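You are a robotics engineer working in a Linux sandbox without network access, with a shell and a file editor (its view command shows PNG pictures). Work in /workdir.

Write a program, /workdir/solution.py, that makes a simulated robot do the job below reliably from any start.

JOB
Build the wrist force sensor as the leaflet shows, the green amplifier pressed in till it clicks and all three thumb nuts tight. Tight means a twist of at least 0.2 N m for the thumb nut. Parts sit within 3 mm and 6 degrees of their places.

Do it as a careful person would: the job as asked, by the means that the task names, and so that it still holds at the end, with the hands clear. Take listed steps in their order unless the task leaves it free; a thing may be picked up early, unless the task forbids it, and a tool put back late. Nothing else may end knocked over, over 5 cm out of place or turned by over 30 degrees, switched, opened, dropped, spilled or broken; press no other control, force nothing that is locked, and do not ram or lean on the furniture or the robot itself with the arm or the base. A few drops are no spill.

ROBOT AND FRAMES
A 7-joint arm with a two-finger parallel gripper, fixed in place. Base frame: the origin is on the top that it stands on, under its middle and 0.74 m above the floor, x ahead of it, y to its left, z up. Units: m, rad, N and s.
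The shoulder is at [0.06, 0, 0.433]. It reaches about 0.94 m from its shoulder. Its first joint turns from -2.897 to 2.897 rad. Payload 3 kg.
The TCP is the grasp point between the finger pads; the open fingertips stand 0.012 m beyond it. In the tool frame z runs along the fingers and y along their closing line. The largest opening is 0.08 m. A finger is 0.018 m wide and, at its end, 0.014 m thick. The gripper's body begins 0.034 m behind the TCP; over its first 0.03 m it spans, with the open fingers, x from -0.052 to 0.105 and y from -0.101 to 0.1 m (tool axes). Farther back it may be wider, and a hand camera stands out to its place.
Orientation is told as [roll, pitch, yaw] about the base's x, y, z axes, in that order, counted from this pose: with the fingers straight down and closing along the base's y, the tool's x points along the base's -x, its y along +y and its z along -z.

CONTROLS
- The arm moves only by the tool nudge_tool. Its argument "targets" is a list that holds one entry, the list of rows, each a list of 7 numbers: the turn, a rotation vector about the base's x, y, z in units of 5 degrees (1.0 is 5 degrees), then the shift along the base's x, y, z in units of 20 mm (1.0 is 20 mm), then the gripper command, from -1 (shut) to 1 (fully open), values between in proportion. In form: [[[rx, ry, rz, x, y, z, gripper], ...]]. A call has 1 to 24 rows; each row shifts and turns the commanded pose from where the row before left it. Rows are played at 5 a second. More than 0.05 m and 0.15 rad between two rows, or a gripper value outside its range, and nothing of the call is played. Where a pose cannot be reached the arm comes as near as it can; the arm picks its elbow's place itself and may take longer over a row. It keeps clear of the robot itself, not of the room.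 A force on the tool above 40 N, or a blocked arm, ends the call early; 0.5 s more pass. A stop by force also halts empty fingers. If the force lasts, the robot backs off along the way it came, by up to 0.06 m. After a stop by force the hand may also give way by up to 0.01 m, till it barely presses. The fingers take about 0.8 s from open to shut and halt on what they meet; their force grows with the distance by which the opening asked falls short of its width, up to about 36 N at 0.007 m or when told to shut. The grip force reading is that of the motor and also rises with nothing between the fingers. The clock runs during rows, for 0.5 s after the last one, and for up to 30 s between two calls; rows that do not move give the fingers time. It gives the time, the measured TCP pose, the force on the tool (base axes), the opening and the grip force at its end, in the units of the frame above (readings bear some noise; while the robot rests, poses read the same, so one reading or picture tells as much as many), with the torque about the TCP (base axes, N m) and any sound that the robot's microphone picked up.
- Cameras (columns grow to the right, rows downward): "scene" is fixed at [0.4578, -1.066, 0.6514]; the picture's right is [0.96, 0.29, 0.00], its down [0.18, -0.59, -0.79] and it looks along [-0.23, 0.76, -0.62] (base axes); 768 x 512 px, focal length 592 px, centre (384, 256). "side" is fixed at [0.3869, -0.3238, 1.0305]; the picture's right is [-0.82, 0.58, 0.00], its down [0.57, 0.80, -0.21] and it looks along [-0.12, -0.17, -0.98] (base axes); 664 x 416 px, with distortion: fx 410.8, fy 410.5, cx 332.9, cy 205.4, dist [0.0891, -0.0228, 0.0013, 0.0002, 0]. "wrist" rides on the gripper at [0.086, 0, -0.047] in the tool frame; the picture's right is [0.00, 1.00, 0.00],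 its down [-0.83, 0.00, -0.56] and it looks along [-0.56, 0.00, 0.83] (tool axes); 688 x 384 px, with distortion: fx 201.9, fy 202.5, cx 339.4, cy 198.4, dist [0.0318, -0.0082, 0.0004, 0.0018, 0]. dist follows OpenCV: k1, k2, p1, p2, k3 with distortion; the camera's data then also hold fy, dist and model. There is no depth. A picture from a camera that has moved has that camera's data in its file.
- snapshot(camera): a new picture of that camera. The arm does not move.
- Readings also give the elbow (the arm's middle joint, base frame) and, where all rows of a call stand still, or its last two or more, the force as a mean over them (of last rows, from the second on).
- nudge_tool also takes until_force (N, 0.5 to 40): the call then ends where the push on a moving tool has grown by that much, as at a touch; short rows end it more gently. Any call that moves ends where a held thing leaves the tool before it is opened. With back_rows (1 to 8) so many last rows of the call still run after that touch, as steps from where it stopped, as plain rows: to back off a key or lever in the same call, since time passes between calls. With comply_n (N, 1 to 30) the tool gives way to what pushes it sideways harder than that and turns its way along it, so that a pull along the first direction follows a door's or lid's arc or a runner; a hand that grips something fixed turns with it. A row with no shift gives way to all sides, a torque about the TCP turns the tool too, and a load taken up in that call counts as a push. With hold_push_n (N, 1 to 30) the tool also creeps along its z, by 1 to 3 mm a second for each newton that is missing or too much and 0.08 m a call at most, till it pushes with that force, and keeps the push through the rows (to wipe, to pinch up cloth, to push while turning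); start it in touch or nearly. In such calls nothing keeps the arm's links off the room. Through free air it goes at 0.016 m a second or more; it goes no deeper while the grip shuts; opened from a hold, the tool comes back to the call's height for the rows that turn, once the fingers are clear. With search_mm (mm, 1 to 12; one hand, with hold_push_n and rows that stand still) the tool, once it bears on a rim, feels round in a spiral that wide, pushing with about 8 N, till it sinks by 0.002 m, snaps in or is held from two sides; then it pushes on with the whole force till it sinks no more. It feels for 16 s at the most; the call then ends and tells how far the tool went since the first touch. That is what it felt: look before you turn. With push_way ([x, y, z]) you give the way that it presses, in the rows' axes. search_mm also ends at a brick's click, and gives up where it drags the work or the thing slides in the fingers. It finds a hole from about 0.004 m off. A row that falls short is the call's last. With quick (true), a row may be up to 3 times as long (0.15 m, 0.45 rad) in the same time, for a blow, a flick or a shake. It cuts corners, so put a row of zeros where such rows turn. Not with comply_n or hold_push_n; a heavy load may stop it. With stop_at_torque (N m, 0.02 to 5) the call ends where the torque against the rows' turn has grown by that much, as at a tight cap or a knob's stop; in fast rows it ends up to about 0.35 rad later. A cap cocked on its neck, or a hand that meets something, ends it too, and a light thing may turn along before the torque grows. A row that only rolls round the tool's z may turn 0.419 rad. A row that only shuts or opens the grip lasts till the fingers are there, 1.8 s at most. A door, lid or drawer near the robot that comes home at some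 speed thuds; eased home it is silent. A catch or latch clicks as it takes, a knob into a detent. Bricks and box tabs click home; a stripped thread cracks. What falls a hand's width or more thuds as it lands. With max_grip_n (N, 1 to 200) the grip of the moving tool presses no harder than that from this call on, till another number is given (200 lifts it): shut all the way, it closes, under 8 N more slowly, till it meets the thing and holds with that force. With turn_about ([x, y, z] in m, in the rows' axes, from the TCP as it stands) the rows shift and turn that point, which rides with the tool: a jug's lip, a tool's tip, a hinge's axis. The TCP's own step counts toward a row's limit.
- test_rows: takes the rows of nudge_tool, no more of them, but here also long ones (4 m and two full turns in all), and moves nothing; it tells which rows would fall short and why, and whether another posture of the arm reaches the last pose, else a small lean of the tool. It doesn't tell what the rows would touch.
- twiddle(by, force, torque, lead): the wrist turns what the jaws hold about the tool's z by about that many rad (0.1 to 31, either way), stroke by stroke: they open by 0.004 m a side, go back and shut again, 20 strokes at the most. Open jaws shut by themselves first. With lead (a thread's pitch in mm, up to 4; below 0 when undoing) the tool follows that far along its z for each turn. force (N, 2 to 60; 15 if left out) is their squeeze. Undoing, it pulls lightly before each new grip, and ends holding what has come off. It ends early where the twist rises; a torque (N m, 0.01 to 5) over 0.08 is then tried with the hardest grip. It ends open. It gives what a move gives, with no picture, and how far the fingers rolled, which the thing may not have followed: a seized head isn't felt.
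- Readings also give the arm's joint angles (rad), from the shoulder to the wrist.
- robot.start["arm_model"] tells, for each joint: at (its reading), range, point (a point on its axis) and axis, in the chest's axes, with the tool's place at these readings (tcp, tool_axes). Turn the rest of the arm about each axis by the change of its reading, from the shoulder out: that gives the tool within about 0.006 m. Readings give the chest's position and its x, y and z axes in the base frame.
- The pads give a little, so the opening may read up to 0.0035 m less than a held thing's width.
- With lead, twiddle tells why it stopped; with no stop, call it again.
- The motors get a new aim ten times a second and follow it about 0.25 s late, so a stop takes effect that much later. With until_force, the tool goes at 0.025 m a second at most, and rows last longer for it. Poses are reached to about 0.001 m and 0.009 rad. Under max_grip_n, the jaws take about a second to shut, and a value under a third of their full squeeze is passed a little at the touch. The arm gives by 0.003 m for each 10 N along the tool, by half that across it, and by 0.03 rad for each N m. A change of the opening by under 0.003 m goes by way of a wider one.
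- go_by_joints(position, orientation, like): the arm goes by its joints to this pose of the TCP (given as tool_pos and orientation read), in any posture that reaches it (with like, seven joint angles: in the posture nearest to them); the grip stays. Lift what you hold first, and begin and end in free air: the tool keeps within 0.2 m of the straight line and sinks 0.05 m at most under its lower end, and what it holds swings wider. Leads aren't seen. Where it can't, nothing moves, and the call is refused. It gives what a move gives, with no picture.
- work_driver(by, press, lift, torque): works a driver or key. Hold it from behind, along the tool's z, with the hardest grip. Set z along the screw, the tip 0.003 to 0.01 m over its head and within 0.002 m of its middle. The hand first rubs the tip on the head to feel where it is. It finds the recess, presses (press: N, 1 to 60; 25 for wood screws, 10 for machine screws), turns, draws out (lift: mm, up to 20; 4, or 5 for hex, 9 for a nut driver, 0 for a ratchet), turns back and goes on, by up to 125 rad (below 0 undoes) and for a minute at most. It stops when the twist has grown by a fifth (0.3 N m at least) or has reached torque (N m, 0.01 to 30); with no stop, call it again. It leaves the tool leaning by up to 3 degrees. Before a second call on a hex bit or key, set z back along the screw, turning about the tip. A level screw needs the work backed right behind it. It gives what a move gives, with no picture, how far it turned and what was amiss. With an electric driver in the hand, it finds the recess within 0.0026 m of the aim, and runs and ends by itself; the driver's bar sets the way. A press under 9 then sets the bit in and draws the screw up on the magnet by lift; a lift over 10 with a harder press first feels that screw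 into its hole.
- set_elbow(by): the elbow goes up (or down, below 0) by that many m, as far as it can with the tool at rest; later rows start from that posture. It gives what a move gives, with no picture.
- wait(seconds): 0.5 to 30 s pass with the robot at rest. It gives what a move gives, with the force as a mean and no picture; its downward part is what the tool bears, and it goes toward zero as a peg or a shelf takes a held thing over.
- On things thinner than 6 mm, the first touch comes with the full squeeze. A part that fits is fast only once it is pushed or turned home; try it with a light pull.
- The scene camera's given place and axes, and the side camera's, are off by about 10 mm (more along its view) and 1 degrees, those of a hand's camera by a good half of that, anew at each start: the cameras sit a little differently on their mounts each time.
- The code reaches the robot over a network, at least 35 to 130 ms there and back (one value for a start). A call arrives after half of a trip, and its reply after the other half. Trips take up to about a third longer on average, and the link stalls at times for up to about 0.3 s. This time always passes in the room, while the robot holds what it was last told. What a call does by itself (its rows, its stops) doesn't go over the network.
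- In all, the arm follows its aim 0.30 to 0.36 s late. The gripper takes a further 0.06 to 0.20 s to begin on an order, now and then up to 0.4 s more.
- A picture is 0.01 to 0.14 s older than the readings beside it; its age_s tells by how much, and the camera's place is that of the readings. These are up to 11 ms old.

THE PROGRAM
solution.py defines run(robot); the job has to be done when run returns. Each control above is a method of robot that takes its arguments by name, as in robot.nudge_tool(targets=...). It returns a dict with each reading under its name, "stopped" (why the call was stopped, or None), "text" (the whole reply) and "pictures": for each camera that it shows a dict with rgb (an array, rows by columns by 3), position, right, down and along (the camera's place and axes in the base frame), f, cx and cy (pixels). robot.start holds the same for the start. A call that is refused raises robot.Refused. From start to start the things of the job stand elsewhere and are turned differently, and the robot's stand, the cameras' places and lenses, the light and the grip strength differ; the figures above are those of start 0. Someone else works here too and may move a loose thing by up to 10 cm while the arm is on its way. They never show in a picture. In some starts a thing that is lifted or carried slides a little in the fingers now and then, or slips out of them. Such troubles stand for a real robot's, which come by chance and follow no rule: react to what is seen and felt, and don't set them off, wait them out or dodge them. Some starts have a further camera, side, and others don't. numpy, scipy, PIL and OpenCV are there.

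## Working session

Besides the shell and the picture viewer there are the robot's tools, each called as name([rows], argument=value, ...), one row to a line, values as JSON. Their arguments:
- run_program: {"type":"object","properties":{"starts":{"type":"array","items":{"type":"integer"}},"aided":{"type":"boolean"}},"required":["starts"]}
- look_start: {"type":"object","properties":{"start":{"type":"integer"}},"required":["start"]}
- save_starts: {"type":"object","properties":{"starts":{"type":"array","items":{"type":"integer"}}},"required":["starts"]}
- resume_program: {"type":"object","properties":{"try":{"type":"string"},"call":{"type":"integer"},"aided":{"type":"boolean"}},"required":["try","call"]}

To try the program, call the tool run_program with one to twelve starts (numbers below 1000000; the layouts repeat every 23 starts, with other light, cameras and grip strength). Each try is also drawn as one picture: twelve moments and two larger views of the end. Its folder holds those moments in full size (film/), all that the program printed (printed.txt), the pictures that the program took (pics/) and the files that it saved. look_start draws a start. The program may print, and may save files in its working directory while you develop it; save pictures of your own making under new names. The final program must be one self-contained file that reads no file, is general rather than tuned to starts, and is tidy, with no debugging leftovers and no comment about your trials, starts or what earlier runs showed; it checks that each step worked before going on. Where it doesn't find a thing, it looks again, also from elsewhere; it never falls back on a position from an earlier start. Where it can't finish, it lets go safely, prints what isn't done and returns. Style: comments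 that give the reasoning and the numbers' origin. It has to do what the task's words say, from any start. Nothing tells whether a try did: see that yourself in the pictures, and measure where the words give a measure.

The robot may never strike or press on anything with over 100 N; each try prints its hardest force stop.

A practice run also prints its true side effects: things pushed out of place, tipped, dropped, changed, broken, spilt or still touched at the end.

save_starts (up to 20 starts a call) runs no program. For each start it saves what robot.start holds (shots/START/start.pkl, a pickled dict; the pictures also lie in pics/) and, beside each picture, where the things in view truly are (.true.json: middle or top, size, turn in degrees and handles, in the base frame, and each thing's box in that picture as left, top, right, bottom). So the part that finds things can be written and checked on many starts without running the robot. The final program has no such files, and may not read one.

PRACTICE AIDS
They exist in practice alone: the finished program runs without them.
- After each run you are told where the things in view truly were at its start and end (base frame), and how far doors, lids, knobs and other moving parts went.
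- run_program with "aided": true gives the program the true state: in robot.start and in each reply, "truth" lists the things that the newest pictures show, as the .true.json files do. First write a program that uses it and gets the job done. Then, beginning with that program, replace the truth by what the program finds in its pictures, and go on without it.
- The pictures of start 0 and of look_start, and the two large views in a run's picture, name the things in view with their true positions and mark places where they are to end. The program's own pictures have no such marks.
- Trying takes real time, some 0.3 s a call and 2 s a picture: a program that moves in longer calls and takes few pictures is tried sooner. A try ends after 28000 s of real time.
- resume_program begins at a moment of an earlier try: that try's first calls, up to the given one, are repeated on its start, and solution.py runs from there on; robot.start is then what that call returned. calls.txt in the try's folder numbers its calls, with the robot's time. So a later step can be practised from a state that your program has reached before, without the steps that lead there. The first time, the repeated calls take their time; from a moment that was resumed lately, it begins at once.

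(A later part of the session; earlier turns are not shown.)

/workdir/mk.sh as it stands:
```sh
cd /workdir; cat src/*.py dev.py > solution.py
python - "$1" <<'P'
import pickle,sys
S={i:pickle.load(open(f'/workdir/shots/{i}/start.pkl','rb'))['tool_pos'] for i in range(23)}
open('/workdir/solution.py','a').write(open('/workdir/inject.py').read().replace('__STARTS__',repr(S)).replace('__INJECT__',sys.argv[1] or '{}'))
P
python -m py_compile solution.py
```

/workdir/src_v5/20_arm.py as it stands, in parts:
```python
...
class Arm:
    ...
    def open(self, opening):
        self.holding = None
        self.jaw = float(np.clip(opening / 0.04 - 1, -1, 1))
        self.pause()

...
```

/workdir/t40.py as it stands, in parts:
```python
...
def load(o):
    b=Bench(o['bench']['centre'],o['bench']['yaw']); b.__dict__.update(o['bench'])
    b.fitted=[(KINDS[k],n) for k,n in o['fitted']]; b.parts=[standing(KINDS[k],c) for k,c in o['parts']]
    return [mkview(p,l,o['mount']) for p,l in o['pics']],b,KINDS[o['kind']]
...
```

View /workdir/v_leaf.png

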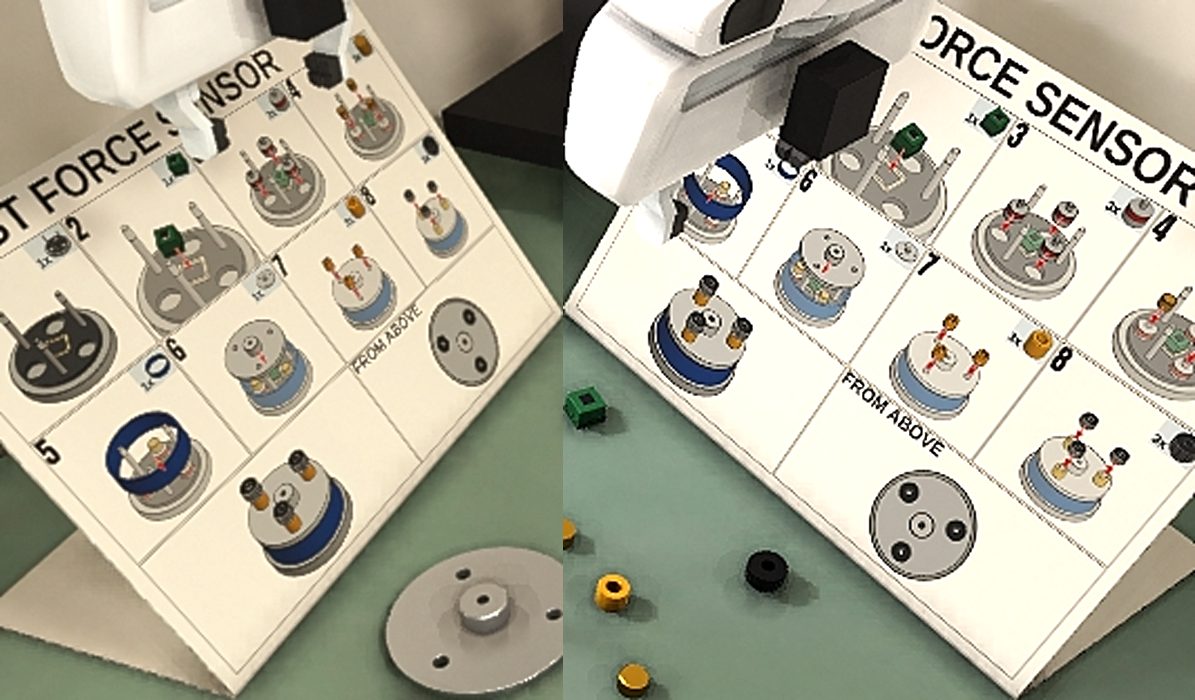

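run_program(starts=[230,231,232,233,234,235,236,237,238,239,240,241])

```text
start 230: the program ran to its end; ended at 1929 s after 1076 calls; force stops 0; side effects: none; picture: runs/028_start230/film.png
truly, at the start (base frame, m): load cell middle [0.271, -0.097, 0.013], turned 140.0 degrees; load cap middle [0.388, -0.374, 0.006], turned -122.0 degrees; preload bush middle [0.37, -0.264, 0.008], turned 47.0 degrees; load cell middle [0.223, -0.197, 0.013], turned 167.0 degrees; load cap middle [0.267, -0.23, 0.006], turned 11.0 degrees; preload bush middle [0.387, -0.425, 0.008], turned 64.0 degrees; load cell middle [0.092, -0.403, 0.013], turned -10.0 degrees; load cap middle [0.39, -0.215, 0.006], turned -107.0 degrees; preload bush middle [0.25, -0.291, 0.008], turned 110.0 degrees; housing ring middle [0.347, -0.6, 0.015], turned 95.0 degrees; tool plate middle [0.187, -0.552, 0.011], turned -168.0 degrees; amplifier module middle [0.091, -0.33, 0.008], turned -86.0 degrees; thumb nut middle [0.07, -0.192, 0.008], turned -95.0 degrees; thumb nut middle [0.359, -0.109, 0.008], turned -55.0 degrees; thumb nut middle [0.319, -0.264, 0.008], turned 125.0 degrees; sensor flange middle [0.235, -0.395, 0.039], turned 90.0 degrees
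truly, at the end (base frame, m): load cell middle [0.254, -0.427, 0.029], turned 125.0 degrees; load cap middle [0.254, -0.361, 0.041], turned -121.0 degrees; preload bush middle [0.214, -0.431, 0.067], turned 45.0 degrees; load cell middle [0.196, -0.395, 0.028], turned 172.0 degrees; load cap middle [0.198, -0.392, 0.047], turned 161.0 degrees; preload bush middle [0.214, -0.359, 0.066], turned -72.0 degrees; load cell middle [0.253, -0.361, 0.029], turned -9.0 degrees; load cap middle [0.253, -0.427, 0.041], turned -107.0 degrees; preload bush middle [0.278, -0.394, 0.062], turned -176.0 degrees; housing ring middle [0.234, -0.395, 0.031], turned 96.0 degrees; tool plate middle [0.236, -0.394, 0.06], turned -149.0 degrees; amplifier module middle [0.235, -0.395, 0.03], turned -89.0 degrees; thumb nut middle [0.213, -0.358, 0.081], turned -99.0 degrees; thumb nut middle [0.359, -0.109, 0.008], turned -55.0 degrees; thumb nut middle [0.277, -0.394, 0.078], turned 111.0 degrees; sensor flange middle [0.235, -0.395, 0.039], turned 91.0 degrees
Not done, as the thumb nut would not go in: thumb nut 2, thumb nut 3, tightening.

start 231: the program ran to its end; ended at 1263 s after 689 calls; force stops 0; side effects: none; picture: runs/028_start231/film.png
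truly, at the start (base frame, m): load cell middle [0.069, -0.466, 0.013], turned 131.0 degrees; load cap middle [0.374, -0.488, 0.006], turned 167.0 degrees; preload bush middle [0.091, -0.239, 0.008], turned 160.0 degrees; load cell middle [0.168, -0.288, 0.013], turned -89.0 degrees; load cap middle [0.368, -0.353, 0.006], turned -90.0 degrees; preload bush middle [0.395, -0.305, 0.008], turned 157.0 degrees; load cell middle [0.336, -0.252, 0.013], turned 56.0 degrees; load cap middle [0.323, -0.099, 0.006], turned 138.0 degrees; preload bush middle [0.261, -0.09, 0.008], turned 166.0 degrees; housing ring middle [0.313, -0.593, 0.015], turned 76.0 degrees; tool plate middle [0.143, -0.569, 0.011], turned 175.0 degrees; amplifier module middle [0.267, -0.23, 0.008], turned 17.0 degrees; thumb nut middle [0.151, -0.208, 0.008], turned -142.0 degrees; thumb nut middle [0.355, -0.419, 0.008], turned -135.0 degrees; thumb nut middle [0.209, -0.174, 0.008], turned 60.0 degrees; sensor flange middle [0.235, -0.395, 0.039], turned 90.0 degrees
truly, at the end (base frame, m): load cell middle [0.253, -0.427, 0.028], turned -136.0 degrees; load cap middle [0.196, -0.395, 0.04], turned 153.0 degrees; preload bush middle [0.213, -0.357, 0.06], turned 157.0 degrees; load cell middle [0.253, -0.362, 0.028], turned -88.0 degrees; load cap middle [0.253, -0.361, 0.04], turned -90.0 degrees; preload bush middle [0.277, -0.393, 0.061], turned 157.0 degrees; load cell middle [0.196, -0.395, 0.028], turned 27.0 degrees; load cap middle [0.253, -0.426, 0.04], turned 133.0 degrees; preload bush middle [0.213, -0.43, 0.061], turned 37.0 degrees; housing ring middle [0.235, -0.395, 0.031], turned 76.0 degrees; tool plate middle [0.235, -0.394, 0.057], turned -150.0 degrees; amplifier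 module middle [0.235, -0.394, 0.03], turned 1.0 degrees; thumb nut middle [0.213, -0.358, 0.076], turned 120.0 degrees; thumb nut middle [0.277, -0.394, 0.076], turned -71.0 degrees; thumb nut middle [0.214, -0.431, 0.076], turned -116.0 degrees; sensor flange middle [0.235, -0.394, 0.039], turned 90.0 degrees

start 232: the program ran to its end; ended at 1197 s after 675 calls; force stops 0; side effects: none; picture: runs/028_start232/film.png
truly, at the start (base frame, m): load cell middle [0.273, 0.11, 0.013], turned -50.0 degrees; load cap middle [0.237, 0.361, 0.006], turned 81.0 degrees; preload bush middle [0.284, 0.185, 0.008], turned -168.0 degrees; load cell middle [0.234, 0.29, 0.013], turned 97.0 degrees; load cap middle [0.357, 0.394, 0.006], turned 29.0 degrees; preload bush middle [0.437, 0.362, 0.008], turned 87.0 degrees; load cell middle [0.289, 0.302, 0.013], turned 107.0 degrees; load cap middle [0.139, 0.253, 0.006], turned -48.0 degrees; preload bush middle [0.335, 0.142, 0.008], turned -2.0 degrees; housing ring middle [0.566, 0.356, 0.015], turned -13.0 degrees; tool plate middle [0.553, 0.18, 0.011], turned -172.0 degrees; amplifier module middle [0.385, 0.06, 0.008], turned -165.0 degrees; thumb nut middle [0.423, 0.111, 0.008], turned -170.0 degrees; thumb nut middle [0.074, 0.381, 0.008], turned 87.0 degrees; thumb nut middle [0.311, 0.376, 0.008], turned 176.0 degrees; force sensor leaflet middle [0.362, -0.126, 0.133], turned 170.0 degrees
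truly, at the end (base frame, m): load cell middle [0.427, 0.253, 0.028], turned -50.0 degrees; load cap middle [0.394, 0.196, 0.04], turned -83.0 degrees; preload bush middle [0.358, 0.214, 0.061], turned -131.0 degrees; load cell middle [0.394, 0.196, 0.028], turned -70.0 degrees; load cap middle [0.361, 0.253, 0.04], turned 28.0 degrees; preload bush middle [0.43, 0.214, 0.06], turned 124.0 degrees; load cell middle [0.361, 0.254, 0.028], turned 106.0 degrees; load cap middle [0.427, 0.254, 0.04], turned -48.0 degrees; preload bush middle [0.395, 0.277, 0.061], turned 68.0 degrees; housing ring middle [0.394, 0.234, 0.031], turned -13.0 degrees; tool plate middle [0.394, 0.235, 0.057], turned -180.0 degrees; amplifier module middle [0.395, 0.235, 0.03], turned 180.0 degrees; thumb nut middle [0.395, 0.277, 0.076], turned 13.0 degrees; thumb nut middle [0.431, 0.213, 0.076], turned 71.0 degrees; thumb nut middle [0.358, 0.214, 0.076], turned -152.0 degrees; sensor flange middle [0.395, 0.235, 0.039], turned 180.0 degrees

start 233: the program ran to its end; ended at 1311 s after 699 calls; force stops 0; side effects: none; picture: runs/028_start233/film.png
truly, at the start (base frame, m): load cell middle [0.351, -0.314, 0.013], turned -174.0 degrees; load cap middle [0.329, -0.031, 0.006], turned -112.0 degrees; preload bush middle [0.355, -0.434, 0.008], turned 113.0 degrees; load cell middle [0.226, -0.191, 0.013], turned 28.0 degrees; load cap middle [0.375, -0.482, 0.006], turned 21.0 degrees; preload bush middle [0.297, -0.234, 0.008], turned -31.0 degrees; load cell middle [0.325, -0.168, 0.013], turned -86.0 degrees; load cap middle [0.196, -0.25, 0.006], turned -165.0 degrees; preload bush middle [0.164, -0.173, 0.008], turned 32.0 degrees; housing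 ring middle [0.345, -0.605, 0.015], turned 179.0 degrees; tool plate middle [0.169, -0.555, 0.011], turned 89.0 degrees; amplifier module middle [0.089, -0.408, 0.008], turned -2.0 degrees; thumb nut middle [0.425, -0.237, 0.008], turned -18.0 degrees; thumb nut middle [0.374, -0.142, 0.008], turned 149.0 degrees; thumb nut middle [0.288, -0.285, 0.008], turned -42.0 degrees; sensor flange middle [0.235, -0.395, 0.039], turned 90.0 degrees
truly, at the end (base frame, m): load cell middle [0.253, -0.361, 0.028], turned 170.0 degrees; load cap middle [0.253, -0.426, 0.04], turned -112.0 degrees; preload bush middle [0.277, -0.394, 0.061], turned -23.0 degrees; load cell middle [0.197, -0.394, 0.028], turned 13.0 degrees; load cap middle [0.196, -0.394, 0.04], turned 7.0 degrees; preload bush middle [0.214, -0.357, 0.061], turned -38.0 degrees; load cell middle [0.253, -0.427, 0.028], turned -86.0 degrees; load cap middle [0.253, -0.361, 0.04], turned -165.0 degrees; preload bush middle [0.215, -0.43, 0.06], turned -11.0 degrees; housing ring middle [0.234, -0.395, 0.031], turned 178.0 degrees; tool plate middle [0.236, -0.394, 0.057], turned 90.0 degrees; amplifier module middle [0.235, -0.394, 0.03], turned 0.0 degrees; thumb nut middle [0.214, -0.358, 0.076], turned 4.0 degrees; thumb nut middle [0.214, -0.431, 0.076], turned 109.0 degrees; thumb nut middle [0.277, -0.394, 0.076], turned -104.0 degrees; sensor flange middle [0.235, -0.394, 0.039], turned 90.0 degrees

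start 234: the program ran to its end; ended at 1422 s after 741 calls; force stops 0; side effects: none; picture: runs/028_start234/film.png
truly, at the start (base frame, m): load cell middle [0.565, -0.369, 0.013], turned -72.0 degrees; load cap middle [0.37, -0.392, 0.006], turned -38.0 degrees; preload bush middle [0.31, -0.396, 0.008], turned -136.0 degrees; load cell middle [0.654, -0.264, 0.013], turned -162.0 degrees; load cap middle [0.542, -0.425, 0.006], turned 21.0 degrees; preload bush middle [0.559, -0.272, 0.008], turned 134.0 degrees; load cell middle [0.574, -0.173, 0.013], turned -52.0 degrees; load cap middle [0.363, -0.455, 0.006], turned -12.0 degrees; preload bush middle [0.466, -0.249, 0.008], turned -62.0 degrees; housing ring middle [0.188, -0.38, 0.015], turned 30.0 degrees; tool plate middle [0.192, -0.199, 0.011], turned 14.0 degrees; amplifier module middle [0.318, -0.165, 0.008], turned -51.0 degrees; thumb nut middle [0.451, -0.306, 0.008], turned 6.0 degrees; thumb nut middle [0.497, -0.431, 0.008], turned -61.0 degrees; thumb nut middle [0.418, -0.135, 0.008], turned 94.0 degrees; tennis ball middle [0.026, -0.269, 0.037], turned 1.0 degrees
truly, at the end (base frame, m): load cell middle [0.387, -0.303, 0.028], turned -69.0 degrees; load cap middle [0.386, -0.304, 0.04], turned -23.0 degrees; preload bush middle [0.391, -0.265, 0.061], turned -135.0 degrees; load cell middle [0.321, -0.303, 0.028], turned -178.0 degrees; load cap middle [0.321, -0.302, 0.04], turned 20.0 degrees; preload bush middle [0.318, -0.264, 0.061], turned 131.0 degrees; load cell middle [0.354, -0.246, 0.028], turned -51.0 degrees; load cap middle [0.354, -0.246, 0.04], turned -14.0 degrees; preload bush middle [0.354, -0.327, 0.06], turned -33.0 degrees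; housing ring middle [0.353, -0.285, 0.031], turned 27.0 degrees; tool plate middle [0.354, -0.285, 0.057], turned 0.0 degrees; amplifier module middle [0.354, -0.284, 0.03], turned -90.0 degrees; thumb nut middle [0.353, -0.327, 0.076], turned -171.0 degrees; thumb nut middle [0.318, -0.263, 0.076], turned -35.0 degrees; thumb nut middle [0.39, -0.264, 0.077], turned 65.0 degrees; sensor flange middle [0.354, -0.284, 0.039], turned -1.0 degrees

start 235: the program ran to its end; ended at 1160 s after 649 calls; force stops 0; side effects: none; picture: runs/028_start235/film.png
truly, at the start (base frame, m): load cell middle [0.084, -0.347, 0.013], turned 106.0 degrees; load cap middle [0.341, -0.141, 0.006], turned -76.0 degrees; preload bush middle [0.348, -0.243, 0.008], turned 169.0 degrees; load cell middle [0.179, -0.24, 0.013], turned 143.0 degrees; load cap middle [0.412, -0.147, 0.006], turned -165.0 degrees; preload bush middle [0.273, -0.292, 0.008], turned -108.0 degrees; load cell middle [0.289, -0.035, 0.013], turned 44.0 degrees; load cap middle [0.405, -0.202, 0.006], turned -68.0 degrees; preload bush middle [0.065, -0.254, 0.008], turned -90.0 degrees; housing ring middle [0.333, -0.542, 0.015], turned 89.0 degrees; tool plate middle [0.129, -0.558, 0.011], turned -5.0 degrees; amplifier module middle [0.134, -0.309, 0.008], turned 50.0 degrees; thumb nut middle [0.359, -0.397, 0.008], turned -134.0 degrees; thumb nut middle [0.241, -0.205, 0.008], turned -59.0 degrees; thumb nut middle [0.37, -0.307, 0.008], turned 158.0 degrees; sensor flange middle [0.235, -0.395, 0.039], turned 90.0 degrees
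truly, at the end (base frame, m): load cell middle [0.254, -0.361, 0.028], turned 105.0 degrees; load cap middle [0.197, -0.394, 0.04], turned -61.0 degrees; preload bush middle [0.214, -0.357, 0.061], turned 168.0 degrees; load cell middle [0.197, -0.395, 0.028], turned 160.0 degrees; load cap middle [0.253, -0.427, 0.04], turned -135.0 degrees; preload bush middle [0.277, -0.395, 0.061], turned -33.0 degrees; load cell middle [0.253, -0.427, 0.028], turned 43.0 degrees; load cap middle [0.255, -0.361, 0.04], turned -68.0 degrees; preload bush middle [0.215, -0.43, 0.06], turned -92.0 degrees; housing ring middle [0.235, -0.395, 0.031], turned 85.0 degrees; tool plate middle [0.235, -0.394, 0.057], turned -30.0 degrees; amplifier module middle [0.235, -0.394, 0.03], turned 89.0 degrees; thumb nut middle [0.277, -0.395, 0.076], turned 42.0 degrees; thumb nut middle [0.213, -0.431, 0.076], turned -146.0 degrees; thumb nut middle [0.214, -0.358, 0.076], turned 167.0 degrees; sensor flange middle [0.235, -0.394, 0.039], turned 90.0 degrees

start 236: the program ran to its end; ended at 1305 s after 711 calls; force stops 0; side effects: none; picture: runs/028_start236/film.png
truly, at the start (base frame, m): load cell middle [0.409, 0.354, 0.013], turned 7.0 degrees; load cap middle [0.151, 0.326, 0.006], turned 126.0 degrees; preload bush middle [0.338, 0.321, 0.008], turned 154.0 degrees; load cell middle [0.183, 0.19, 0.013], turned -5.0 degrees; load cap middle [0.279, 0.209, 0.006], turned -37.0 degrees; preload bush middle [0.172, 0.285, 0.008], turned 4.0 degrees; load cell middle [0.098, 0.31, 0.013], turned -81.0 degrees; load cap middle [0.354, 0.071, 0.006], turned 140.0 degrees; preload bush middle [0.449, 0.308, 0.008], turned 126.0 degrees; housing ring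 middle [0.59, 0.307, 0.015], turned 163.0 degrees; tool plate middle [0.562, 0.138, 0.011], turned -164.0 degrees; amplifier module middle [0.549, 0.034, 0.008], turned -176.0 degrees; thumb nut middle [0.438, 0.056, 0.008], turned 172.0 degrees; thumb nut middle [0.29, 0.132, 0.008], turned -140.0 degrees; thumb nut middle [0.285, 0.27, 0.008], turned 129.0 degrees; force sensor leaflet middle [0.479, -0.155, 0.133], turned 167.0 degrees
truly, at the end (base frame, m): load cell middle [0.362, 0.202, 0.028], turned 11.0 degrees; load cap middle [0.426, 0.203, 0.04], turned 82.0 degrees; preload bush middle [0.36, 0.163, 0.061], turned -56.0 degrees; load cell middle [0.395, 0.146, 0.028], turned -160.0 degrees; load cap middle [0.362, 0.202, 0.04], turned -6.0 degrees; preload bush middle [0.432, 0.165, 0.06], turned -54.0 degrees; load cell middle [0.427, 0.203, 0.028], turned -160.0 degrees; load cap middle [0.395, 0.146, 0.04], turned 111.0 degrees; preload bush middle [0.394, 0.227, 0.061], turned 8.0 degrees; housing ring middle [0.396, 0.184, 0.031], turned 164.0 degrees; tool plate middle [0.395, 0.184, 0.057], turned -179.0 degrees; amplifier module middle [0.395, 0.184, 0.03], turned -179.0 degrees; thumb nut middle [0.359, 0.162, 0.076], turned 95.0 degrees; thumb nut middle [0.394, 0.226, 0.076], turned -116.0 degrees; thumb nut middle [0.432, 0.164, 0.076], turned 102.0 degrees; sensor flange middle [0.395, 0.184, 0.039], turned -179.0 degrees

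start 237: the program ran to its end; ended at 1481 s after 788 calls; force stops 0; side effects: none; picture: runs/028_start237/film.png
truly, at the start (base frame, m): load cell middle [0.278, -0.154, 0.013], turned -52.0 degrees; load cap middle [0.085, -0.433, 0.006], turned 40.0 degrees; preload bush middle [0.134, -0.427, 0.008], turned -39.0 degrees; load cell middle [0.401, -0.437, 0.013], turned -29.0 degrees; load cap middle [0.226, -0.153, 0.006], turned 71.0 degrees; preload bush middle [0.372, -0.087, 0.008], turned -17.0 degrees; load cell middle [0.225, -0.284, 0.013], turned -83.0 degrees; load cap middle [0.326, -0.462, 0.006], turned 2.0 degrees; preload bush middle [0.173, -0.187, 0.008], turned 117.0 degrees; housing ring middle [0.314, -0.577, 0.015], turned 90.0 degrees; tool plate middle [0.156, -0.553, 0.011], turned 85.0 degrees; amplifier module middle [0.373, -0.339, 0.008], turned 79.0 degrees; thumb nut middle [0.281, -0.261, 0.008], turned -146.0 degrees; thumb nut middle [0.366, -0.255, 0.008], turned -65.0 degrees; thumb nut middle [0.118, -0.372, 0.008], turned -7.0 degrees; force sensor leaflet middle [-0.103, -0.434, 0.133], turned 73.0 degrees
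truly, at the end (base frame, m): load cell middle [0.255, -0.428, 0.029], turned -45.0 degrees; load cap middle [0.196, -0.396, 0.041], turned 40.0 degrees; preload bush middle [0.134, -0.427, 0.008], turned -39.0 degrees; load cell middle [0.197, -0.395, 0.029], turned -42.0 degrees; load cap middle [0.386, -0.479, 0.006], turned -37.0 degrees; preload bush middle [0.372, -0.087, 0.008], turned -17.0 degrees; load cell middle [0.254, -0.362, 0.029], turned -71.0 degrees; load cap middle [0.254, -0.363, 0.041], turned -44.0 degrees; preload bush middle [0.173, -0.187, 0.008], turned 117.0 degrees; housing ring middle [0.314, -0.577, 0.015], turned 90.0 degrees; tool plate middle [0.156, -0.553, 0.011], turned 85.0 degrees; amplifier module middle [0.235, -0.395, 0.03], turned 90.0 degrees; thumb nut middle [0.281, -0.261, 0.008], turned -146.0 degrees; thumb nut middle [0.366, -0.255, 0.008], turned -65.0 degrees; thumb nut middle [0.118, -0.372, 0.008], turned -7.0 degrees; sensor flange middle [0.235, -0.395, 0.039], turned 90.0 degrees
Not done, as the load cap would not go in: load cap 3, housing ring 1, tool plate 1, preload bush 1, preload bush 2, preload bush 3, thumb nut 1, thumb nut 2, thumb nut 3, tightening.

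start 238: the program ran to its end; ended at 1275 s after 656 calls; force stops 0; side effects: none; picture: runs/028_start238/film.png
truly, at the start (base frame, m): load cell middle [0.189, -0.227, 0.013], turned 10.0 degrees; load cap middle [0.343, -0.336, 0.006], turned 36.0 degrees; preload bush middle [0.122, -0.249, 0.008], turned 135.0 degrees; load cell middle [0.384, -0.245, 0.013], turned -2.0 degrees; load cap middle [0.345, -0.457, 0.006], turned -8.0 degrees; preload bush middle [0.417, -0.377, 0.008], turned -147.0 degrees; load cell middle [0.334, -0.169, 0.013], turned 34.0 degrees; load cap middle [0.294, -0.099, 0.006], turned -67.0 degrees; preload bush middle [0.141, -0.331, 0.008], turned 163.0 degrees; housing ring middle [0.346, -0.572, 0.015], turned 86.0 degrees; tool plate middle [0.115, -0.56, 0.011], turned -34.0 degrees; amplifier module middle [0.251, -0.561, 0.008], turned 89.0 degrees; thumb nut middle [0.39, -0.307, 0.008], turned -112.0 degrees; thumb nut middle [0.355, -0.399, 0.008], turned 16.0 degrees; thumb nut middle [0.378, -0.022, 0.008], turned -123.0 degrees; sensor flange middle [0.235, -0.395, 0.039], turned 90.0 degrees
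truly, at the end (base frame, m): load cell middle [0.253, -0.362, 0.028], turned -6.0 degrees; load cap middle [0.253, -0.362, 0.04], turned 20.0 degrees; preload bush middle [0.213, -0.43, 0.061], turned 126.0 degrees; load cell middle [0.196, -0.394, 0.028], turned -161.0 degrees; load cap middle [0.197, -0.394, 0.04], turned -24.0 degrees; preload bush middle [0.214, -0.357, 0.06], turned -153.0 degrees; load cell middle [0.253, -0.428, 0.028], turned 33.0 degrees; load cap middle [0.252, -0.427, 0.04], turned -68.0 degrees; preload bush middle [0.276, -0.394, 0.061], turned -123.0 degrees; housing ring middle [0.234, -0.394, 0.031], turned 85.0 degrees; tool plate middle [0.235, -0.394, 0.057], turned -31.0 degrees; amplifier module middle [0.235, -0.394, 0.03], turned 90.0 degrees; thumb nut middle [0.214, -0.358, 0.076], turned 145.0 degrees; thumb nut middle [0.277, -0.395, 0.076], turned -161.0 degrees; thumb nut middle [0.213, -0.431, 0.076], turned 19.0 degrees; sensor flange middle [0.235, -0.394, 0.039], turned 90.0 degrees

start 239: the program ran to its end; ended at 1134 s after 636 calls; force stops 0; side effects: none; picture: runs/028_start239/film.png
truly, at the start (base frame, m): load cell middle [0.486, -0.362, 0.013], turned -166.0 degrees; load cap middle [0.58, -0.444, 0.006], turned 37.0 degrees; preload bush middle [0.506, -0.461, 0.008], turned 56.0 degrees; load cell middle [0.588, -0.346, 0.013], turned -94.0 degrees; load cap middle [0.505, -0.226, 0.006], turned 171.0 degrees; preload bush middle [0.438, -0.389, 0.008], turned -86.0 degrees; load cell middle [0.359, -0.426, 0.013], turned 51.0 degrees; load cap middle [0.393, -0.182, 0.006], turned 153.0 degrees; preload bush middle [0.45, -0.19, 0.008], turned -11.0 degrees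; housing ring middle [0.174, -0.378, 0.015], turned -11.0 degrees; tool plate middle [0.178, -0.217, 0.011], turned -75.0 degrees; amplifier module middle [0.32, -0.092, 0.008], turned 74.0 degrees; thumb nut middle [0.693, -0.307, 0.008], turned 133.0 degrees; thumb nut middle [0.497, -0.102, 0.008], turned 179.0 degrees; thumb nut middle [0.64, -0.38, 0.008], turned -161.0 degrees; sensor flange middle [0.355, -0.285, 0.039], turned 0.0 degrees
truly, at the end (base frame, m): load cell middle [0.355, -0.246, 0.028], turned -166.0 degrees; load cap middle [0.322, -0.302, 0.04], turned 37.0 degrees; preload bush middle [0.319, -0.263, 0.061], turned 52.0 degrees; load cell middle [0.322, -0.303, 0.028], turned -109.0 degrees; preload bush middle [0.355, -0.327, 0.06], turned -148.0 degrees; load cell middle [0.387, -0.303, 0.028], turned 51.0 degrees; load cap middle [0.388, -0.303, 0.04], turned -162.0 degrees; preload bush middle [0.392, -0.264, 0.06], turned 14.0 degrees; housing ring middle [0.355, -0.284, 0.031], turned -12.0 degrees; tool plate middle [0.356, -0.285, 0.057], turned -121.0 degrees; amplifier module middle [0.355, -0.285, 0.03], turned 89.0 degrees; thumb nut middle [0.319, -0.264, 0.076], turned -65.0 degrees; thumb nut middle [0.355, -0.327, 0.076], turned 43.0 degrees; thumb nut middle [0.391, -0.264, 0.076], turned 76.0 degrees; sensor flange middle [0.355, -0.285, 0.039], turned 0.0 degrees; force sensor leaflet middle [0.448, 0.054, 0.133], turned -2.0 degrees

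start 240: the program ran to its end; ended at 1235 s after 675 calls; force stops 0; side effects: none; picture: runs/028_start240/film.png
truly, at the start (base frame, m): load cell middle [0.086, -0.188, 0.013], turned 99.0 degrees; load cap middle [0.296, -0.282, 0.006], turned 5.0 degrees; preload bush middle [0.38, -0.293, 0.008], turned -156.0 degrees; load cell middle [0.367, -0.386, 0.013], turned 25.0 degrees; load cap middle [0.055, -0.309, 0.006], turned -163.0 degrees; preload bush middle [0.211, -0.202, 0.008], turned -7.0 degrees; load cell middle [0.34, -0.438, 0.013], turned -128.0 degrees; load cap middle [0.333, -0.321, 0.006], turned 4.0 degrees; preload bush middle [0.124, -0.238, 0.008], turned 145.0 degrees; housing ring middle [0.352, -0.548, 0.015], turned 84.0 degrees; tool plate middle [0.114, -0.636, 0.011], turned 100.0 degrees; amplifier module middle [0.138, -0.355, 0.008], turned 109.0 degrees; thumb nut middle [0.285, -0.188, 0.008], turned 60.0 degrees; thumb nut middle [0.295, -0.127, 0.008], turned -8.0 degrees; thumb nut middle [0.21, -0.281, 0.008], turned 70.0 degrees; sensor flange middle [0.235, -0.395, 0.039], turned 90.0 degrees
truly, at the end (base frame, m): load cell middle [0.254, -0.427, 0.028], turned 100.0 degrees; load cap middle [0.198, -0.395, 0.04], turned -25.0 degrees; preload bush middle [0.277, -0.395, 0.061], turned -156.0 degrees; load cell middle [0.197, -0.395, 0.028], turned 10.0 degrees; load cap middle [0.254, -0.427, 0.04], turned 168.0 degrees; preload bush middle [0.215, -0.431, 0.06], turned -39.0 degrees; load cell middle [0.254, -0.362, 0.028], turned -162.0 degrees; load cap middle [0.255, -0.362, 0.04], turned -10.0 degrees; preload bush middle [0.215, -0.358, 0.061], turned 143.0 degrees;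 housing ring middle [0.236, -0.395, 0.031], turned 80.0 degrees; tool plate middle [0.236, -0.395, 0.057], turned 90.0 degrees; amplifier module middle [0.235, -0.395, 0.03], turned 90.0 degrees; thumb nut middle [0.214, -0.358, 0.076], turned 65.0 degrees; thumb nut middle [0.214, -0.431, 0.076], turned -68.0 degrees; thumb nut middle [0.277, -0.395, 0.076], turned 117.0 degrees; sensor flange middle [0.235, -0.395, 0.039], turned 90.0 degrees

start 241: the program ran to its end; ended at 1515 s after 789 calls; force stops 0; side effects: none; picture: runs/028_start241/film.png
truly, at the start (base frame, m): load cell middle [0.225, -0.172, 0.013], turned -53.0 degrees; load cap middle [0.099, -0.193, 0.006], turned -13.0 degrees; preload bush middle [0.3, -0.12, 0.008], turned 134.0 degrees; load cell middle [0.347, -0.423, 0.013], turned -168.0 degrees; load cap middle [0.215, -0.235, 0.006], turned 133.0 degrees; preload bush middle [0.115, -0.233, 0.008], turned 152.0 degrees; load cell middle [0.402, -0.432, 0.013], turned 19.0 degrees; load cap middle [0.175, -0.493, 0.006], turned -157.0 degrees; preload bush middle [0.245, -0.278, 0.008], turned -92.0 degrees; housing ring middle [0.338, -0.575, 0.015], turned 89.0 degrees; tool plate middle [0.179, -0.605, 0.011], turned 96.0 degrees; amplifier module middle [0.138, -0.418, 0.008], turned -55.0 degrees; thumb nut middle [0.086, -0.417, 0.008], turned -8.0 degrees; thumb nut middle [0.362, -0.277, 0.008], turned 26.0 degrees; thumb nut middle [0.297, -0.24, 0.008], turned 101.0 degrees
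truly, at the end (base frame, m): load cell middle [0.254, -0.427, 0.028], turned -44.0 degrees; load cap middle [0.254, -0.427, 0.04], turned -14.0 degrees; preload bush middle [0.215, -0.43, 0.06], turned 131.0 degrees; load cell middle [0.254, -0.361, 0.028], turned -138.0 degrees; load cap middle [0.197, -0.394, 0.04], turned 137.0 degrees; preload bush middle [0.215, -0.358, 0.061], turned 139.0 degrees; load cell middle [0.197, -0.394, 0.028], turned 4.0 degrees; load cap middle [0.254, -0.361, 0.04], turned -158.0 degrees; preload bush middle [0.278, -0.394, 0.061], turned -137.0 degrees; housing ring middle [0.234, -0.394, 0.031], turned 89.0 degrees; tool plate middle [0.236, -0.395, 0.057], turned 90.0 degrees; amplifier module middle [0.235, -0.394, 0.03], turned -90.0 degrees; thumb nut middle [0.277, -0.394, 0.076], turned 171.0 degrees; thumb nut middle [0.214, -0.431, 0.076], turned 4.0 degrees; thumb nut middle [0.214, -0.358, 0.076], turned 144.0 degrees; sensor flange middle [0.235, -0.394, 0.039], turned 90.0 degrees
```

```bash
cd /workdir; cp solution.py final_v1.py; ls runs/028_start230 runs/028_start230/pics | head -30; ls runs/028_start230/pics | wc -l; head -c 1500 runs/028_start230/calls.txt; echo; sed -n 120,215p runs/028_start230/calls.txt | cut -c1-220
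```

```text
runs/028_start230:
calls.txt
film
film.png
pics
printed.txt
solution.py

runs/028_start230/pics:
000_scene.json
000_scene.png
000_side.json
000_side.png
000_wrist.json
000_wrist.png
005_wrist.json
005_wrist.png
009_wrist.json
009_wrist.png
012_wrist.json
012_wrist.png
016_wrist.json
016_wrist.png
022_wrist.json
022_wrist.png
028_wrist.json
028_wrist.png
034_wrist.json
034_wrist.png
040_wrist.json
324
1 1.1 s nudge_tool
2 5.5 s go_by_joints
3 6.6 s wait
4 6.7 s snapshot
5 9.5 s go_by_joints
6 10.6 s wait
7 10.7 s snapshot
8 14.0 s go_by_joints
9 15.1 s wait
10 15.2 s snapshot
11 18.6 s go_by_joints
12 19.7 s wait
13 19.8 s snapshot
14 22.1 s go_by_joints
15 23.8 s go_by_joints
16 24.9 s nudge_tool
17 26.0 s wait
18 26.1 s snapshot
19 27.3 s nudge_tool
20 30.5 s go_by_joints
21 31.6 s nudge_tool
22 32.7 s wait
23 32.8 s snapshot
24 34.0 s nudge_tool
25 37.1 s go_by_joints
26 38.2 s nudge_tool
27 39.3 s wait
28 39.4 s snapshot
29 40.6 s nudge_tool
30 43.5 s go_by_joints
31 44.6 s nudge_tool
32 45.7 s wait
33 45.8 s snapshot
34 50.7 s nudge_tool
35 51.9 s nudge_tool
36 56.8 s go_by_joints
37 57.9 s nudge_tool
38 59.0 s wait
39 59.1 s snapshot
40 60.5 s nudge_tool
41 61.4 s nudge_tool
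42 65.1 s nudge_tool
43 67.2 s nudge_tool
44 69.5 s nudge_tool
45 72.3 s nudge_tool
46 74.8 s nudge_tool
47 76.7 s nudge_tool
48 78.5 s nudge_tool
49 80.6 s nudge_tool
50 81.7 s nudge_tool
51 82.8 s wait
52 82.9 s snapshot
53 84.8 s nudge_tool
54 87.7 s go_by_joints
55 88.8 s nudge_tool
56 89.9 s wait
57 90.0 s snapshot
58 91.3 s nudge_tool
59 92.2 s nudge_tool
60 95.5 s nudge_tool
61 97.3 s nudge_tool
62 99.6 s nudge_tool
63 100.6 s nudge_tool
64 105.1 s nudge_tool
65 106.2 s nudge_tool
66 108.3 s nudge_tool
67 109.7 s nudge_tool
68 111.6 s nudge_tool
69 112.5 s nudge_tool
70 113.6 s wait
71 113.7 s snapshot
72 116.4 s nudge_tool
73 122.7 s go_by_joints
74 126.9 s go_by_joints
75 128.0 s nudge_t
120 217.9 s wait
121 218.0 s snapshot
122 220.0 s nudge_tool
123 223.5 s go_by_joints
124 224.6 s nudge_tool
125 225.7 s wait
126 225.8 s snapshot
127 227.1 s nudge_tool
128 228.0 s nudge_tool
129 231.9 s nudge_tool
130 233.4 s nudge_tool
131 235.8 s nudge_tool
132 238.7 s nudge_tool
133 239.6 s nudge_tool
134 241.9 s nudge_tool
135 243.5 s nudge_tool
136 245.4 s nudge_tool
137 246.3 s nudge_tool
138 247.4 s wait
139 247.5 s snapshot
140 249.5 s nudge_tool
141 255.5 s go_by_joints
142 256.8 s nudge_tool
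143 257.9 s wait
144 258.0 s snapshot
145 259.4 s nudge_tool
146 260.3 s nudge_tool
147 264.2 s nudge_tool
148 266.0 s nudge_tool
149 269.2 s nudge_tool
150 270.5 s nudge_tool
151 272.4 s nudge_tool
152 273.6 s nudge_tool
153 274.7 s go_by_joints
154 275.8 s nudge_tool
155 276.9 s wait
156 277.0 s snapshot
157 278.2 s nudge_tool
158 281.3 s go_by_joints
159 282.4 s nudge_tool
160 283.5 s wait
161 283.6 s snapshot
162 284.8 s nudge_tool
163 287.6 s go_by_joints
164 288.8 s nudge_tool
165 289.9 s wait
166 289.9 s snapshot
167 291.1 s nudge_tool
168 294.1 s go_by_joints
169 295.2 s nudge_tool
170 296.3 s wait
171 296.4 s snapshot
172 302.6 s nudge_tool
173 303.7 s nudge_tool
174 311.0 s go_by_joints
175 315.3 s go_by_joints
176 316.4 s nudge_tool
177 317.5 s wait
178 317.6 s snapshot
179 318.9 s nudge_tool
180 323.1 s go_by_joints
181 324.3 s go_by_joints
182 325.4 s nudge_tool
183 326.5 s wait
184 326.6 s snapshot
185 327.8 s nudge_tool
186 331.0 s go_by_joints
187 332.1 s nudge_tool
188 333.2 s wait
189 333.3 s snapshot
190 334.5 s nudge_tool
191 337.3 s go_by_joints
192 338.4 s nudge_tool
193 339.5 s wait
194 339.6 s snapshot
195 340.8 s nudge_tool
196 343.6 s go_by_joints
197 344.7 s nudge_tool
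198 345.8 s wait
199 345.9 s snapshot
200 352.8 s nudge_tool
201 354.0 s nudge_tool
202 361.2 s go_by_joints
203 365.4 s go_by_joints
204 366.6 s nudge_tool
205 367.6 s wait
206 367.7 s snapshot
207 370.8 s nudge_tool
208 371.7 s nudge_tool
209 375.6 s nudge_tool
210 377.3 s nudge_tool
211 379.6 s nudge_tool
212 380.6 s nudge_tool
213 384.8 s go_by_joints
214 389.0 s nudge_tool
215 390.0 s nudge_tool
```

```bash
cd /workdir; sed -i 's/^CAPTIME=.*/CAPTIME=900/' dev.py; sh mk.sh; python - <<'E'
import glob,json,cv2,numpy as np
for run in ('028_start230','028_start237'):
    fs=sorted(glob.glob(f'runs/{run}/pics/*_wrist.json'),key=lambda f:int(f.split('/')[-1].split('_')[0]))
    print(run,[(int(f.split('/')[-1].split('_')[0]),*np.round(np.array(json.load(open(f))['position'])*1000).astype(int).tolist()) for f in fs[9:50]])
E
```

```text
028_start230 [(48, 4, -330, 141), (64, 193, -395, 182), (70, 50, -478, 142), (88, 214, -432, 182), (95, 308, -197, 142), (121, 275, -394, 182), (128, 210, -37, 142), (149, 214, -360, 181), (155, 345, -449, 142), (169, 214, -431, 182), (175, 340, -187, 142), (188, 356, -203, 152), (194, 200, -225, 152), (199, 230, -318, 152), (205, 382, -292, 152), (213, 319, -232, 141), (219, 341, -225, 152), (225, 179, -237, 152), (230, 204, -330, 151), (235, 361, -314, 152), (243, 318, -219, 142), (267, 329, -398, 182), (270, 163, -333, 182), (273, 140, -393, 182), (277, 305, -458, 181), (282, 47, -571, 151), (289, -2, -527, 151), (294, 117, -396, 151), (299, 165, -439, 152), (306, 167, -479, 142), (326, 275, -394, 178), (331, 346, -141, 142), (348, 214, -361, 181), (354, 260, -659, 142), (371, 193, -394, 181), (376, 100, -567, 142), (386, 179, -462, 158), (398, 208, -423, 177), (401, 232, -490, 182), (404, 172, -467, 182), (407, 236, -301, 182)]
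028_start237 [(48, 286, -340, 142), (69, 196, -396, 182), (75, 163, -345, 142), (98, 214, -430, 182), (104, 483, -416, 142), (125, 276, -396, 182), (132, 237, -80, 141), (150, 214, -360, 181), (156, 324, -550, 142), (175, 215, -431, 182), (181, 169, -433, 142), (200, 276, -395, 181), (207, 143, -176, 141), (224, 377, -298, 151), (230, 308, -300, 152), (235, 292, -128, 152), (240, 389, -146, 152), (246, 416, -58, 151), (251, 279, -148, 151), (256, 348, -215, 151), (264, 477, -122, 152), (274, 270, -33, 142), (291, 463, -137, 151), (297, 292, -182, 152), (302, 319, -251, 152), (307, 481, -200, 151), (312, 444, -209, 151), (318, 384, -233, 151), (325, 318, -69, 151), (332, 416, -59, 152), (339, 383, -53, 142), (344, 451, -74, 152), (349, 287, -142, 151), (354, 348, -217, 152), (362, 476, -136, 152), (370, 369, -53, 143), (377, 452, -74, 152), (382, 286, -140, 152), (387, 346, -217, 152), (394, 475, -137, 151), (403, 389, -52, 142)]
```

run_program(starts=[230,237], aided=true)

```text
start 230: the program crashed; ended at 901 s after 514 calls; force stops 0; side effects: fs nut0 is still touched; picture: runs/029_start230/film.png
truly, at the start (base frame, m): load cell middle [0.271, -0.097, 0.013], turned 140.0 degrees; load cap middle [0.388, -0.374, 0.006], turned -122.0 degrees; preload bush middle [0.37, -0.264, 0.008], turned 47.0 degrees; load cell middle [0.223, -0.197, 0.013], turned 167.0 degrees; load cap middle [0.267, -0.23, 0.006], turned 11.0 degrees; preload bush middle [0.387, -0.425, 0.008], turned 64.0 degrees; load cell middle [0.092, -0.403, 0.013], turned -10.0 degrees; load cap middle [0.39, -0.215, 0.006], turned -107.0 degrees; preload bush middle [0.25, -0.291, 0.008], turned 110.0 degrees; housing ring middle [0.347, -0.6, 0.015],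 turned 95.0 degrees; tool plate middle [0.187, -0.552, 0.011], turned -168.0 degrees; amplifier module middle [0.091, -0.33, 0.008], turned -86.0 degrees; thumb nut middle [0.07, -0.192, 0.008], turned -95.0 degrees; thumb nut middle [0.359, -0.109, 0.008], turned -55.0 degrees; thumb nut middle [0.319, -0.264, 0.008], turned 125.0 degrees; sensor flange middle [0.235, -0.395, 0.039], turned 90.0 degrees
truly, at the end (base frame, m): load cell middle [0.254, -0.427, 0.028], turned 125.0 degrees; load cap middle [0.254, -0.362, 0.04], turned -121.0 degrees; preload bush middle [0.215, -0.431, 0.061], turned 47.0 degrees; load cell middle [0.197, -0.395, 0.029], turned -177.0 degrees; load cap middle [0.197, -0.395, 0.041], turned -17.0 degrees; preload bush middle [0.214, -0.359, 0.061], turned 64.0 degrees; load cell middle [0.254, -0.362, 0.028], turned -10.0 degrees; load cap middle [0.254, -0.427, 0.04], turned -73.0 degrees; preload bush middle [0.278, -0.395, 0.06], turned -174.0 degrees; housing ring middle [0.234, -0.395, 0.031], turned 95.0 degrees; tool plate middle [0.235, -0.395, 0.057], turned -149.0 degrees; amplifier module middle [0.235, -0.395, 0.03], turned -89.0 degrees; thumb nut middle [0.214, -0.358, 0.083], turned 65.0 degrees; thumb nut middle [0.359, -0.109, 0.008], turned -55.0 degrees; thumb nut middle [0.277, -0.394, 0.076], turned -11.0 degrees; sensor flange middle [0.235, -0.395, 0.039], turned 90.0 degrees
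Traceback (most recent call last):
  File "solution.py", line 1835, in run
    builder.install(*step)
    ~~~~~~~~~~~~~~~^^^^^^^
  File "solution.py", line 1760, in install
    if self.attempt(kind, number):
       ~~~~~~~~~~~~^^^^^^^^^^^^^^
  File "solution.py", line 1744, in attempt
    snug = kind is NUT and self.run_down()
                           ~~~~~~~~~~~~~^^
  File "solution.py", line 1699, in run_down
    self.regrip(point(axis, max(z, lowest)), LIGHT)
    ~~~~~~~~~~~^^^^^^^^^^^^^^^^^^^^^^^^^^^^^^^^^^^^
  File "solution.py", line 1691, in regrip
    self.grip_nut(force)
    ~~~~~~~~~~~~~^^^^^^^
  File "solution.py", line 1681, in grip_nut
    self.arm.grip(force)
    ~~~~~~~~~~~~~^^^^^^^
  File "solution.py", line 452, in grip
    self.pause(max_grip_n=force)
    ~~~~~~~~~~^^^^^^^^^^^^^^^^^^
  File "solution.py", line 443, in pause
    return self.call("nudge_tool", targets=[[[0.0] * 6 + [self.jaw]] * rows], **options)
           ~~~~~~~~~^^^^^^^^^^^^^^^^^^^^^^^^^^^^^^^^^^^^^^^^^^^^^^^^^^^^^^^^^^^^^^^^^^^^
  File "solution.py", line 385, in call
    self.reading = getattr(self.robot, control)(**arguments)
                   ~~~~~~~~~~~~~~~~~~~~~~~~~~~~^^^^^^^^^^^^^
  File "solution.py", line 1861, in call
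    if r.get('time', 0) > CAPTIME: raise RuntimeError('dev time cap')
                                   ^^^^^^^^^^^^^^^^^^^^^^^^^^^^^^^^^^
RuntimeError: dev time cap

start 237: the program crashed; ended at 900 s after 488 calls; force stops 0; side effects: fs nut0 is still touched; picture: runs/029_start237/film.png
truly, at the start (base frame, m): load cell middle [0.278, -0.154, 0.013], turned -52.0 degrees; load cap middle [0.085, -0.433, 0.006], turned 40.0 degrees; preload bush middle [0.134, -0.427, 0.008], turned -39.0 degrees; load cell middle [0.401, -0.437, 0.013], turned -29.0 degrees; load cap middle [0.226, -0.153, 0.006], turned 71.0 degrees; preload bush middle [0.372, -0.087, 0.008], turned -17.0 degrees; load cell middle [0.225, -0.284, 0.013], turned -83.0 degrees; load cap middle [0.326, -0.462, 0.006], turned 2.0 degrees; preload bush middle [0.173, -0.187, 0.008], turned 117.0 degrees; housing ring middle [0.314, -0.577, 0.015], turned 90.0 degrees; tool plate middle [0.156, -0.553, 0.011], turned 85.0 degrees; amplifier module middle [0.373, -0.339, 0.008], turned 79.0 degrees; thumb nut middle [0.281, -0.261, 0.008], turned -146.0 degrees; thumb nut middle [0.366, -0.255, 0.008], turned -65.0 degrees; thumb nut middle [0.118, -0.372, 0.008], turned -7.0 degrees; force sensor leaflet middle [-0.103, -0.434, 0.133], turned 73.0 degrees
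truly, at the end (base frame, m): load cell middle [0.254, -0.428, 0.028], turned -50.0 degrees; load cap middle [0.198, -0.395, 0.041], turned 41.0 degrees; preload bush middle [0.277, -0.395, 0.06], turned -38.0 degrees; load cell middle [0.198, -0.395, 0.029], turned -31.0 degrees; load cap middle [0.255, -0.428, 0.04], turned 177.0 degrees; preload bush middle [0.215, -0.431, 0.061], turned -16.0 degrees; load cell middle [0.254, -0.362, 0.028], turned -70.0 degrees; load cap middle [0.254, -0.361, 0.04], turned -28.0 degrees; preload bush middle [0.214, -0.358, 0.061], turned 133.0 degrees; housing ring middle [0.234, -0.395, 0.031], turned 91.0 degrees; tool plate middle [0.236, -0.395, 0.057], turned 90.0 degrees; amplifier module middle [0.235, -0.395, 0.03], turned 90.0 degrees; thumb nut middle [0.214, -0.358, 0.079], turned -155.0 degrees; thumb nut middle [0.366, -0.255, 0.008], turned -65.0 degrees; thumb nut middle [0.277, -0.395, 0.076], turned -134.0 degrees; sensor flange middle [0.235, -0.395, 0.039], turned 90.0 degrees
Traceback (most recent call last):
  File "solution.py", line 1835, in run
    builder.install(*step)
    ~~~~~~~~~~~~~~~^^^^^^^
  File "solution.py", line 1760, in install
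    if self.attempt(kind, number):
       ~~~~~~~~~~~~^^^^^^^^^^^^^^
  File "solution.py", line 1744, in attempt
    snug = kind is NUT and self.run_down()
                           ~~~~~~~~~~~~~^^
  File "solution.py", line 1699, in run_down
    self.regrip(point(axis, max(z, lowest)), LIGHT)
    ~~~~~~~~~~~^^^^^^^^^^^^^^^^^^^^^^^^^^^^^^^^^^^^
  File "solution.py", line 1691, in regrip
    self.grip_nut(force)
    ~~~~~~~~~~~~~^^^^^^^
  File "solution.py", line 1681, in grip_nut
    self.arm.grip(force)
    ~~~~~~~~~~~~~^^^^^^^
  File "solution.py", line 452, in grip
    self.pause(max_grip_n=force)
    ~~~~~~~~~~^^^^^^^^^^^^^^^^^^
  File "solution.py", line 443, in pause
    return self.call("nudge_tool", targets=[[[0.0] * 6 + [self.jaw]] * rows], **options)
           ~~~~~~~~~^^^^^^^^^^^^^^^^^^^^^^^^^^^^^^^^^^^^^^^^^^^^^^^^^^^^^^^^^^^^^^^^^^^^
  File "solution.py", line 385, in call
    self.reading = getattr(self.robot, control)(**arguments)
                   ~~~~~~~~~~~~~~~~~~~~~~~~~~~~^^^^^^^^^^^^^
  File "solution.py", line 1861, in call
    if r.get('time', 0) > CAPTIME: raise RuntimeError('dev time cap')
                                   ^^^^^^^^^^^^^^^^^^^^^^^^^^^^^^^^^^
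RuntimeError: dev time cap
```

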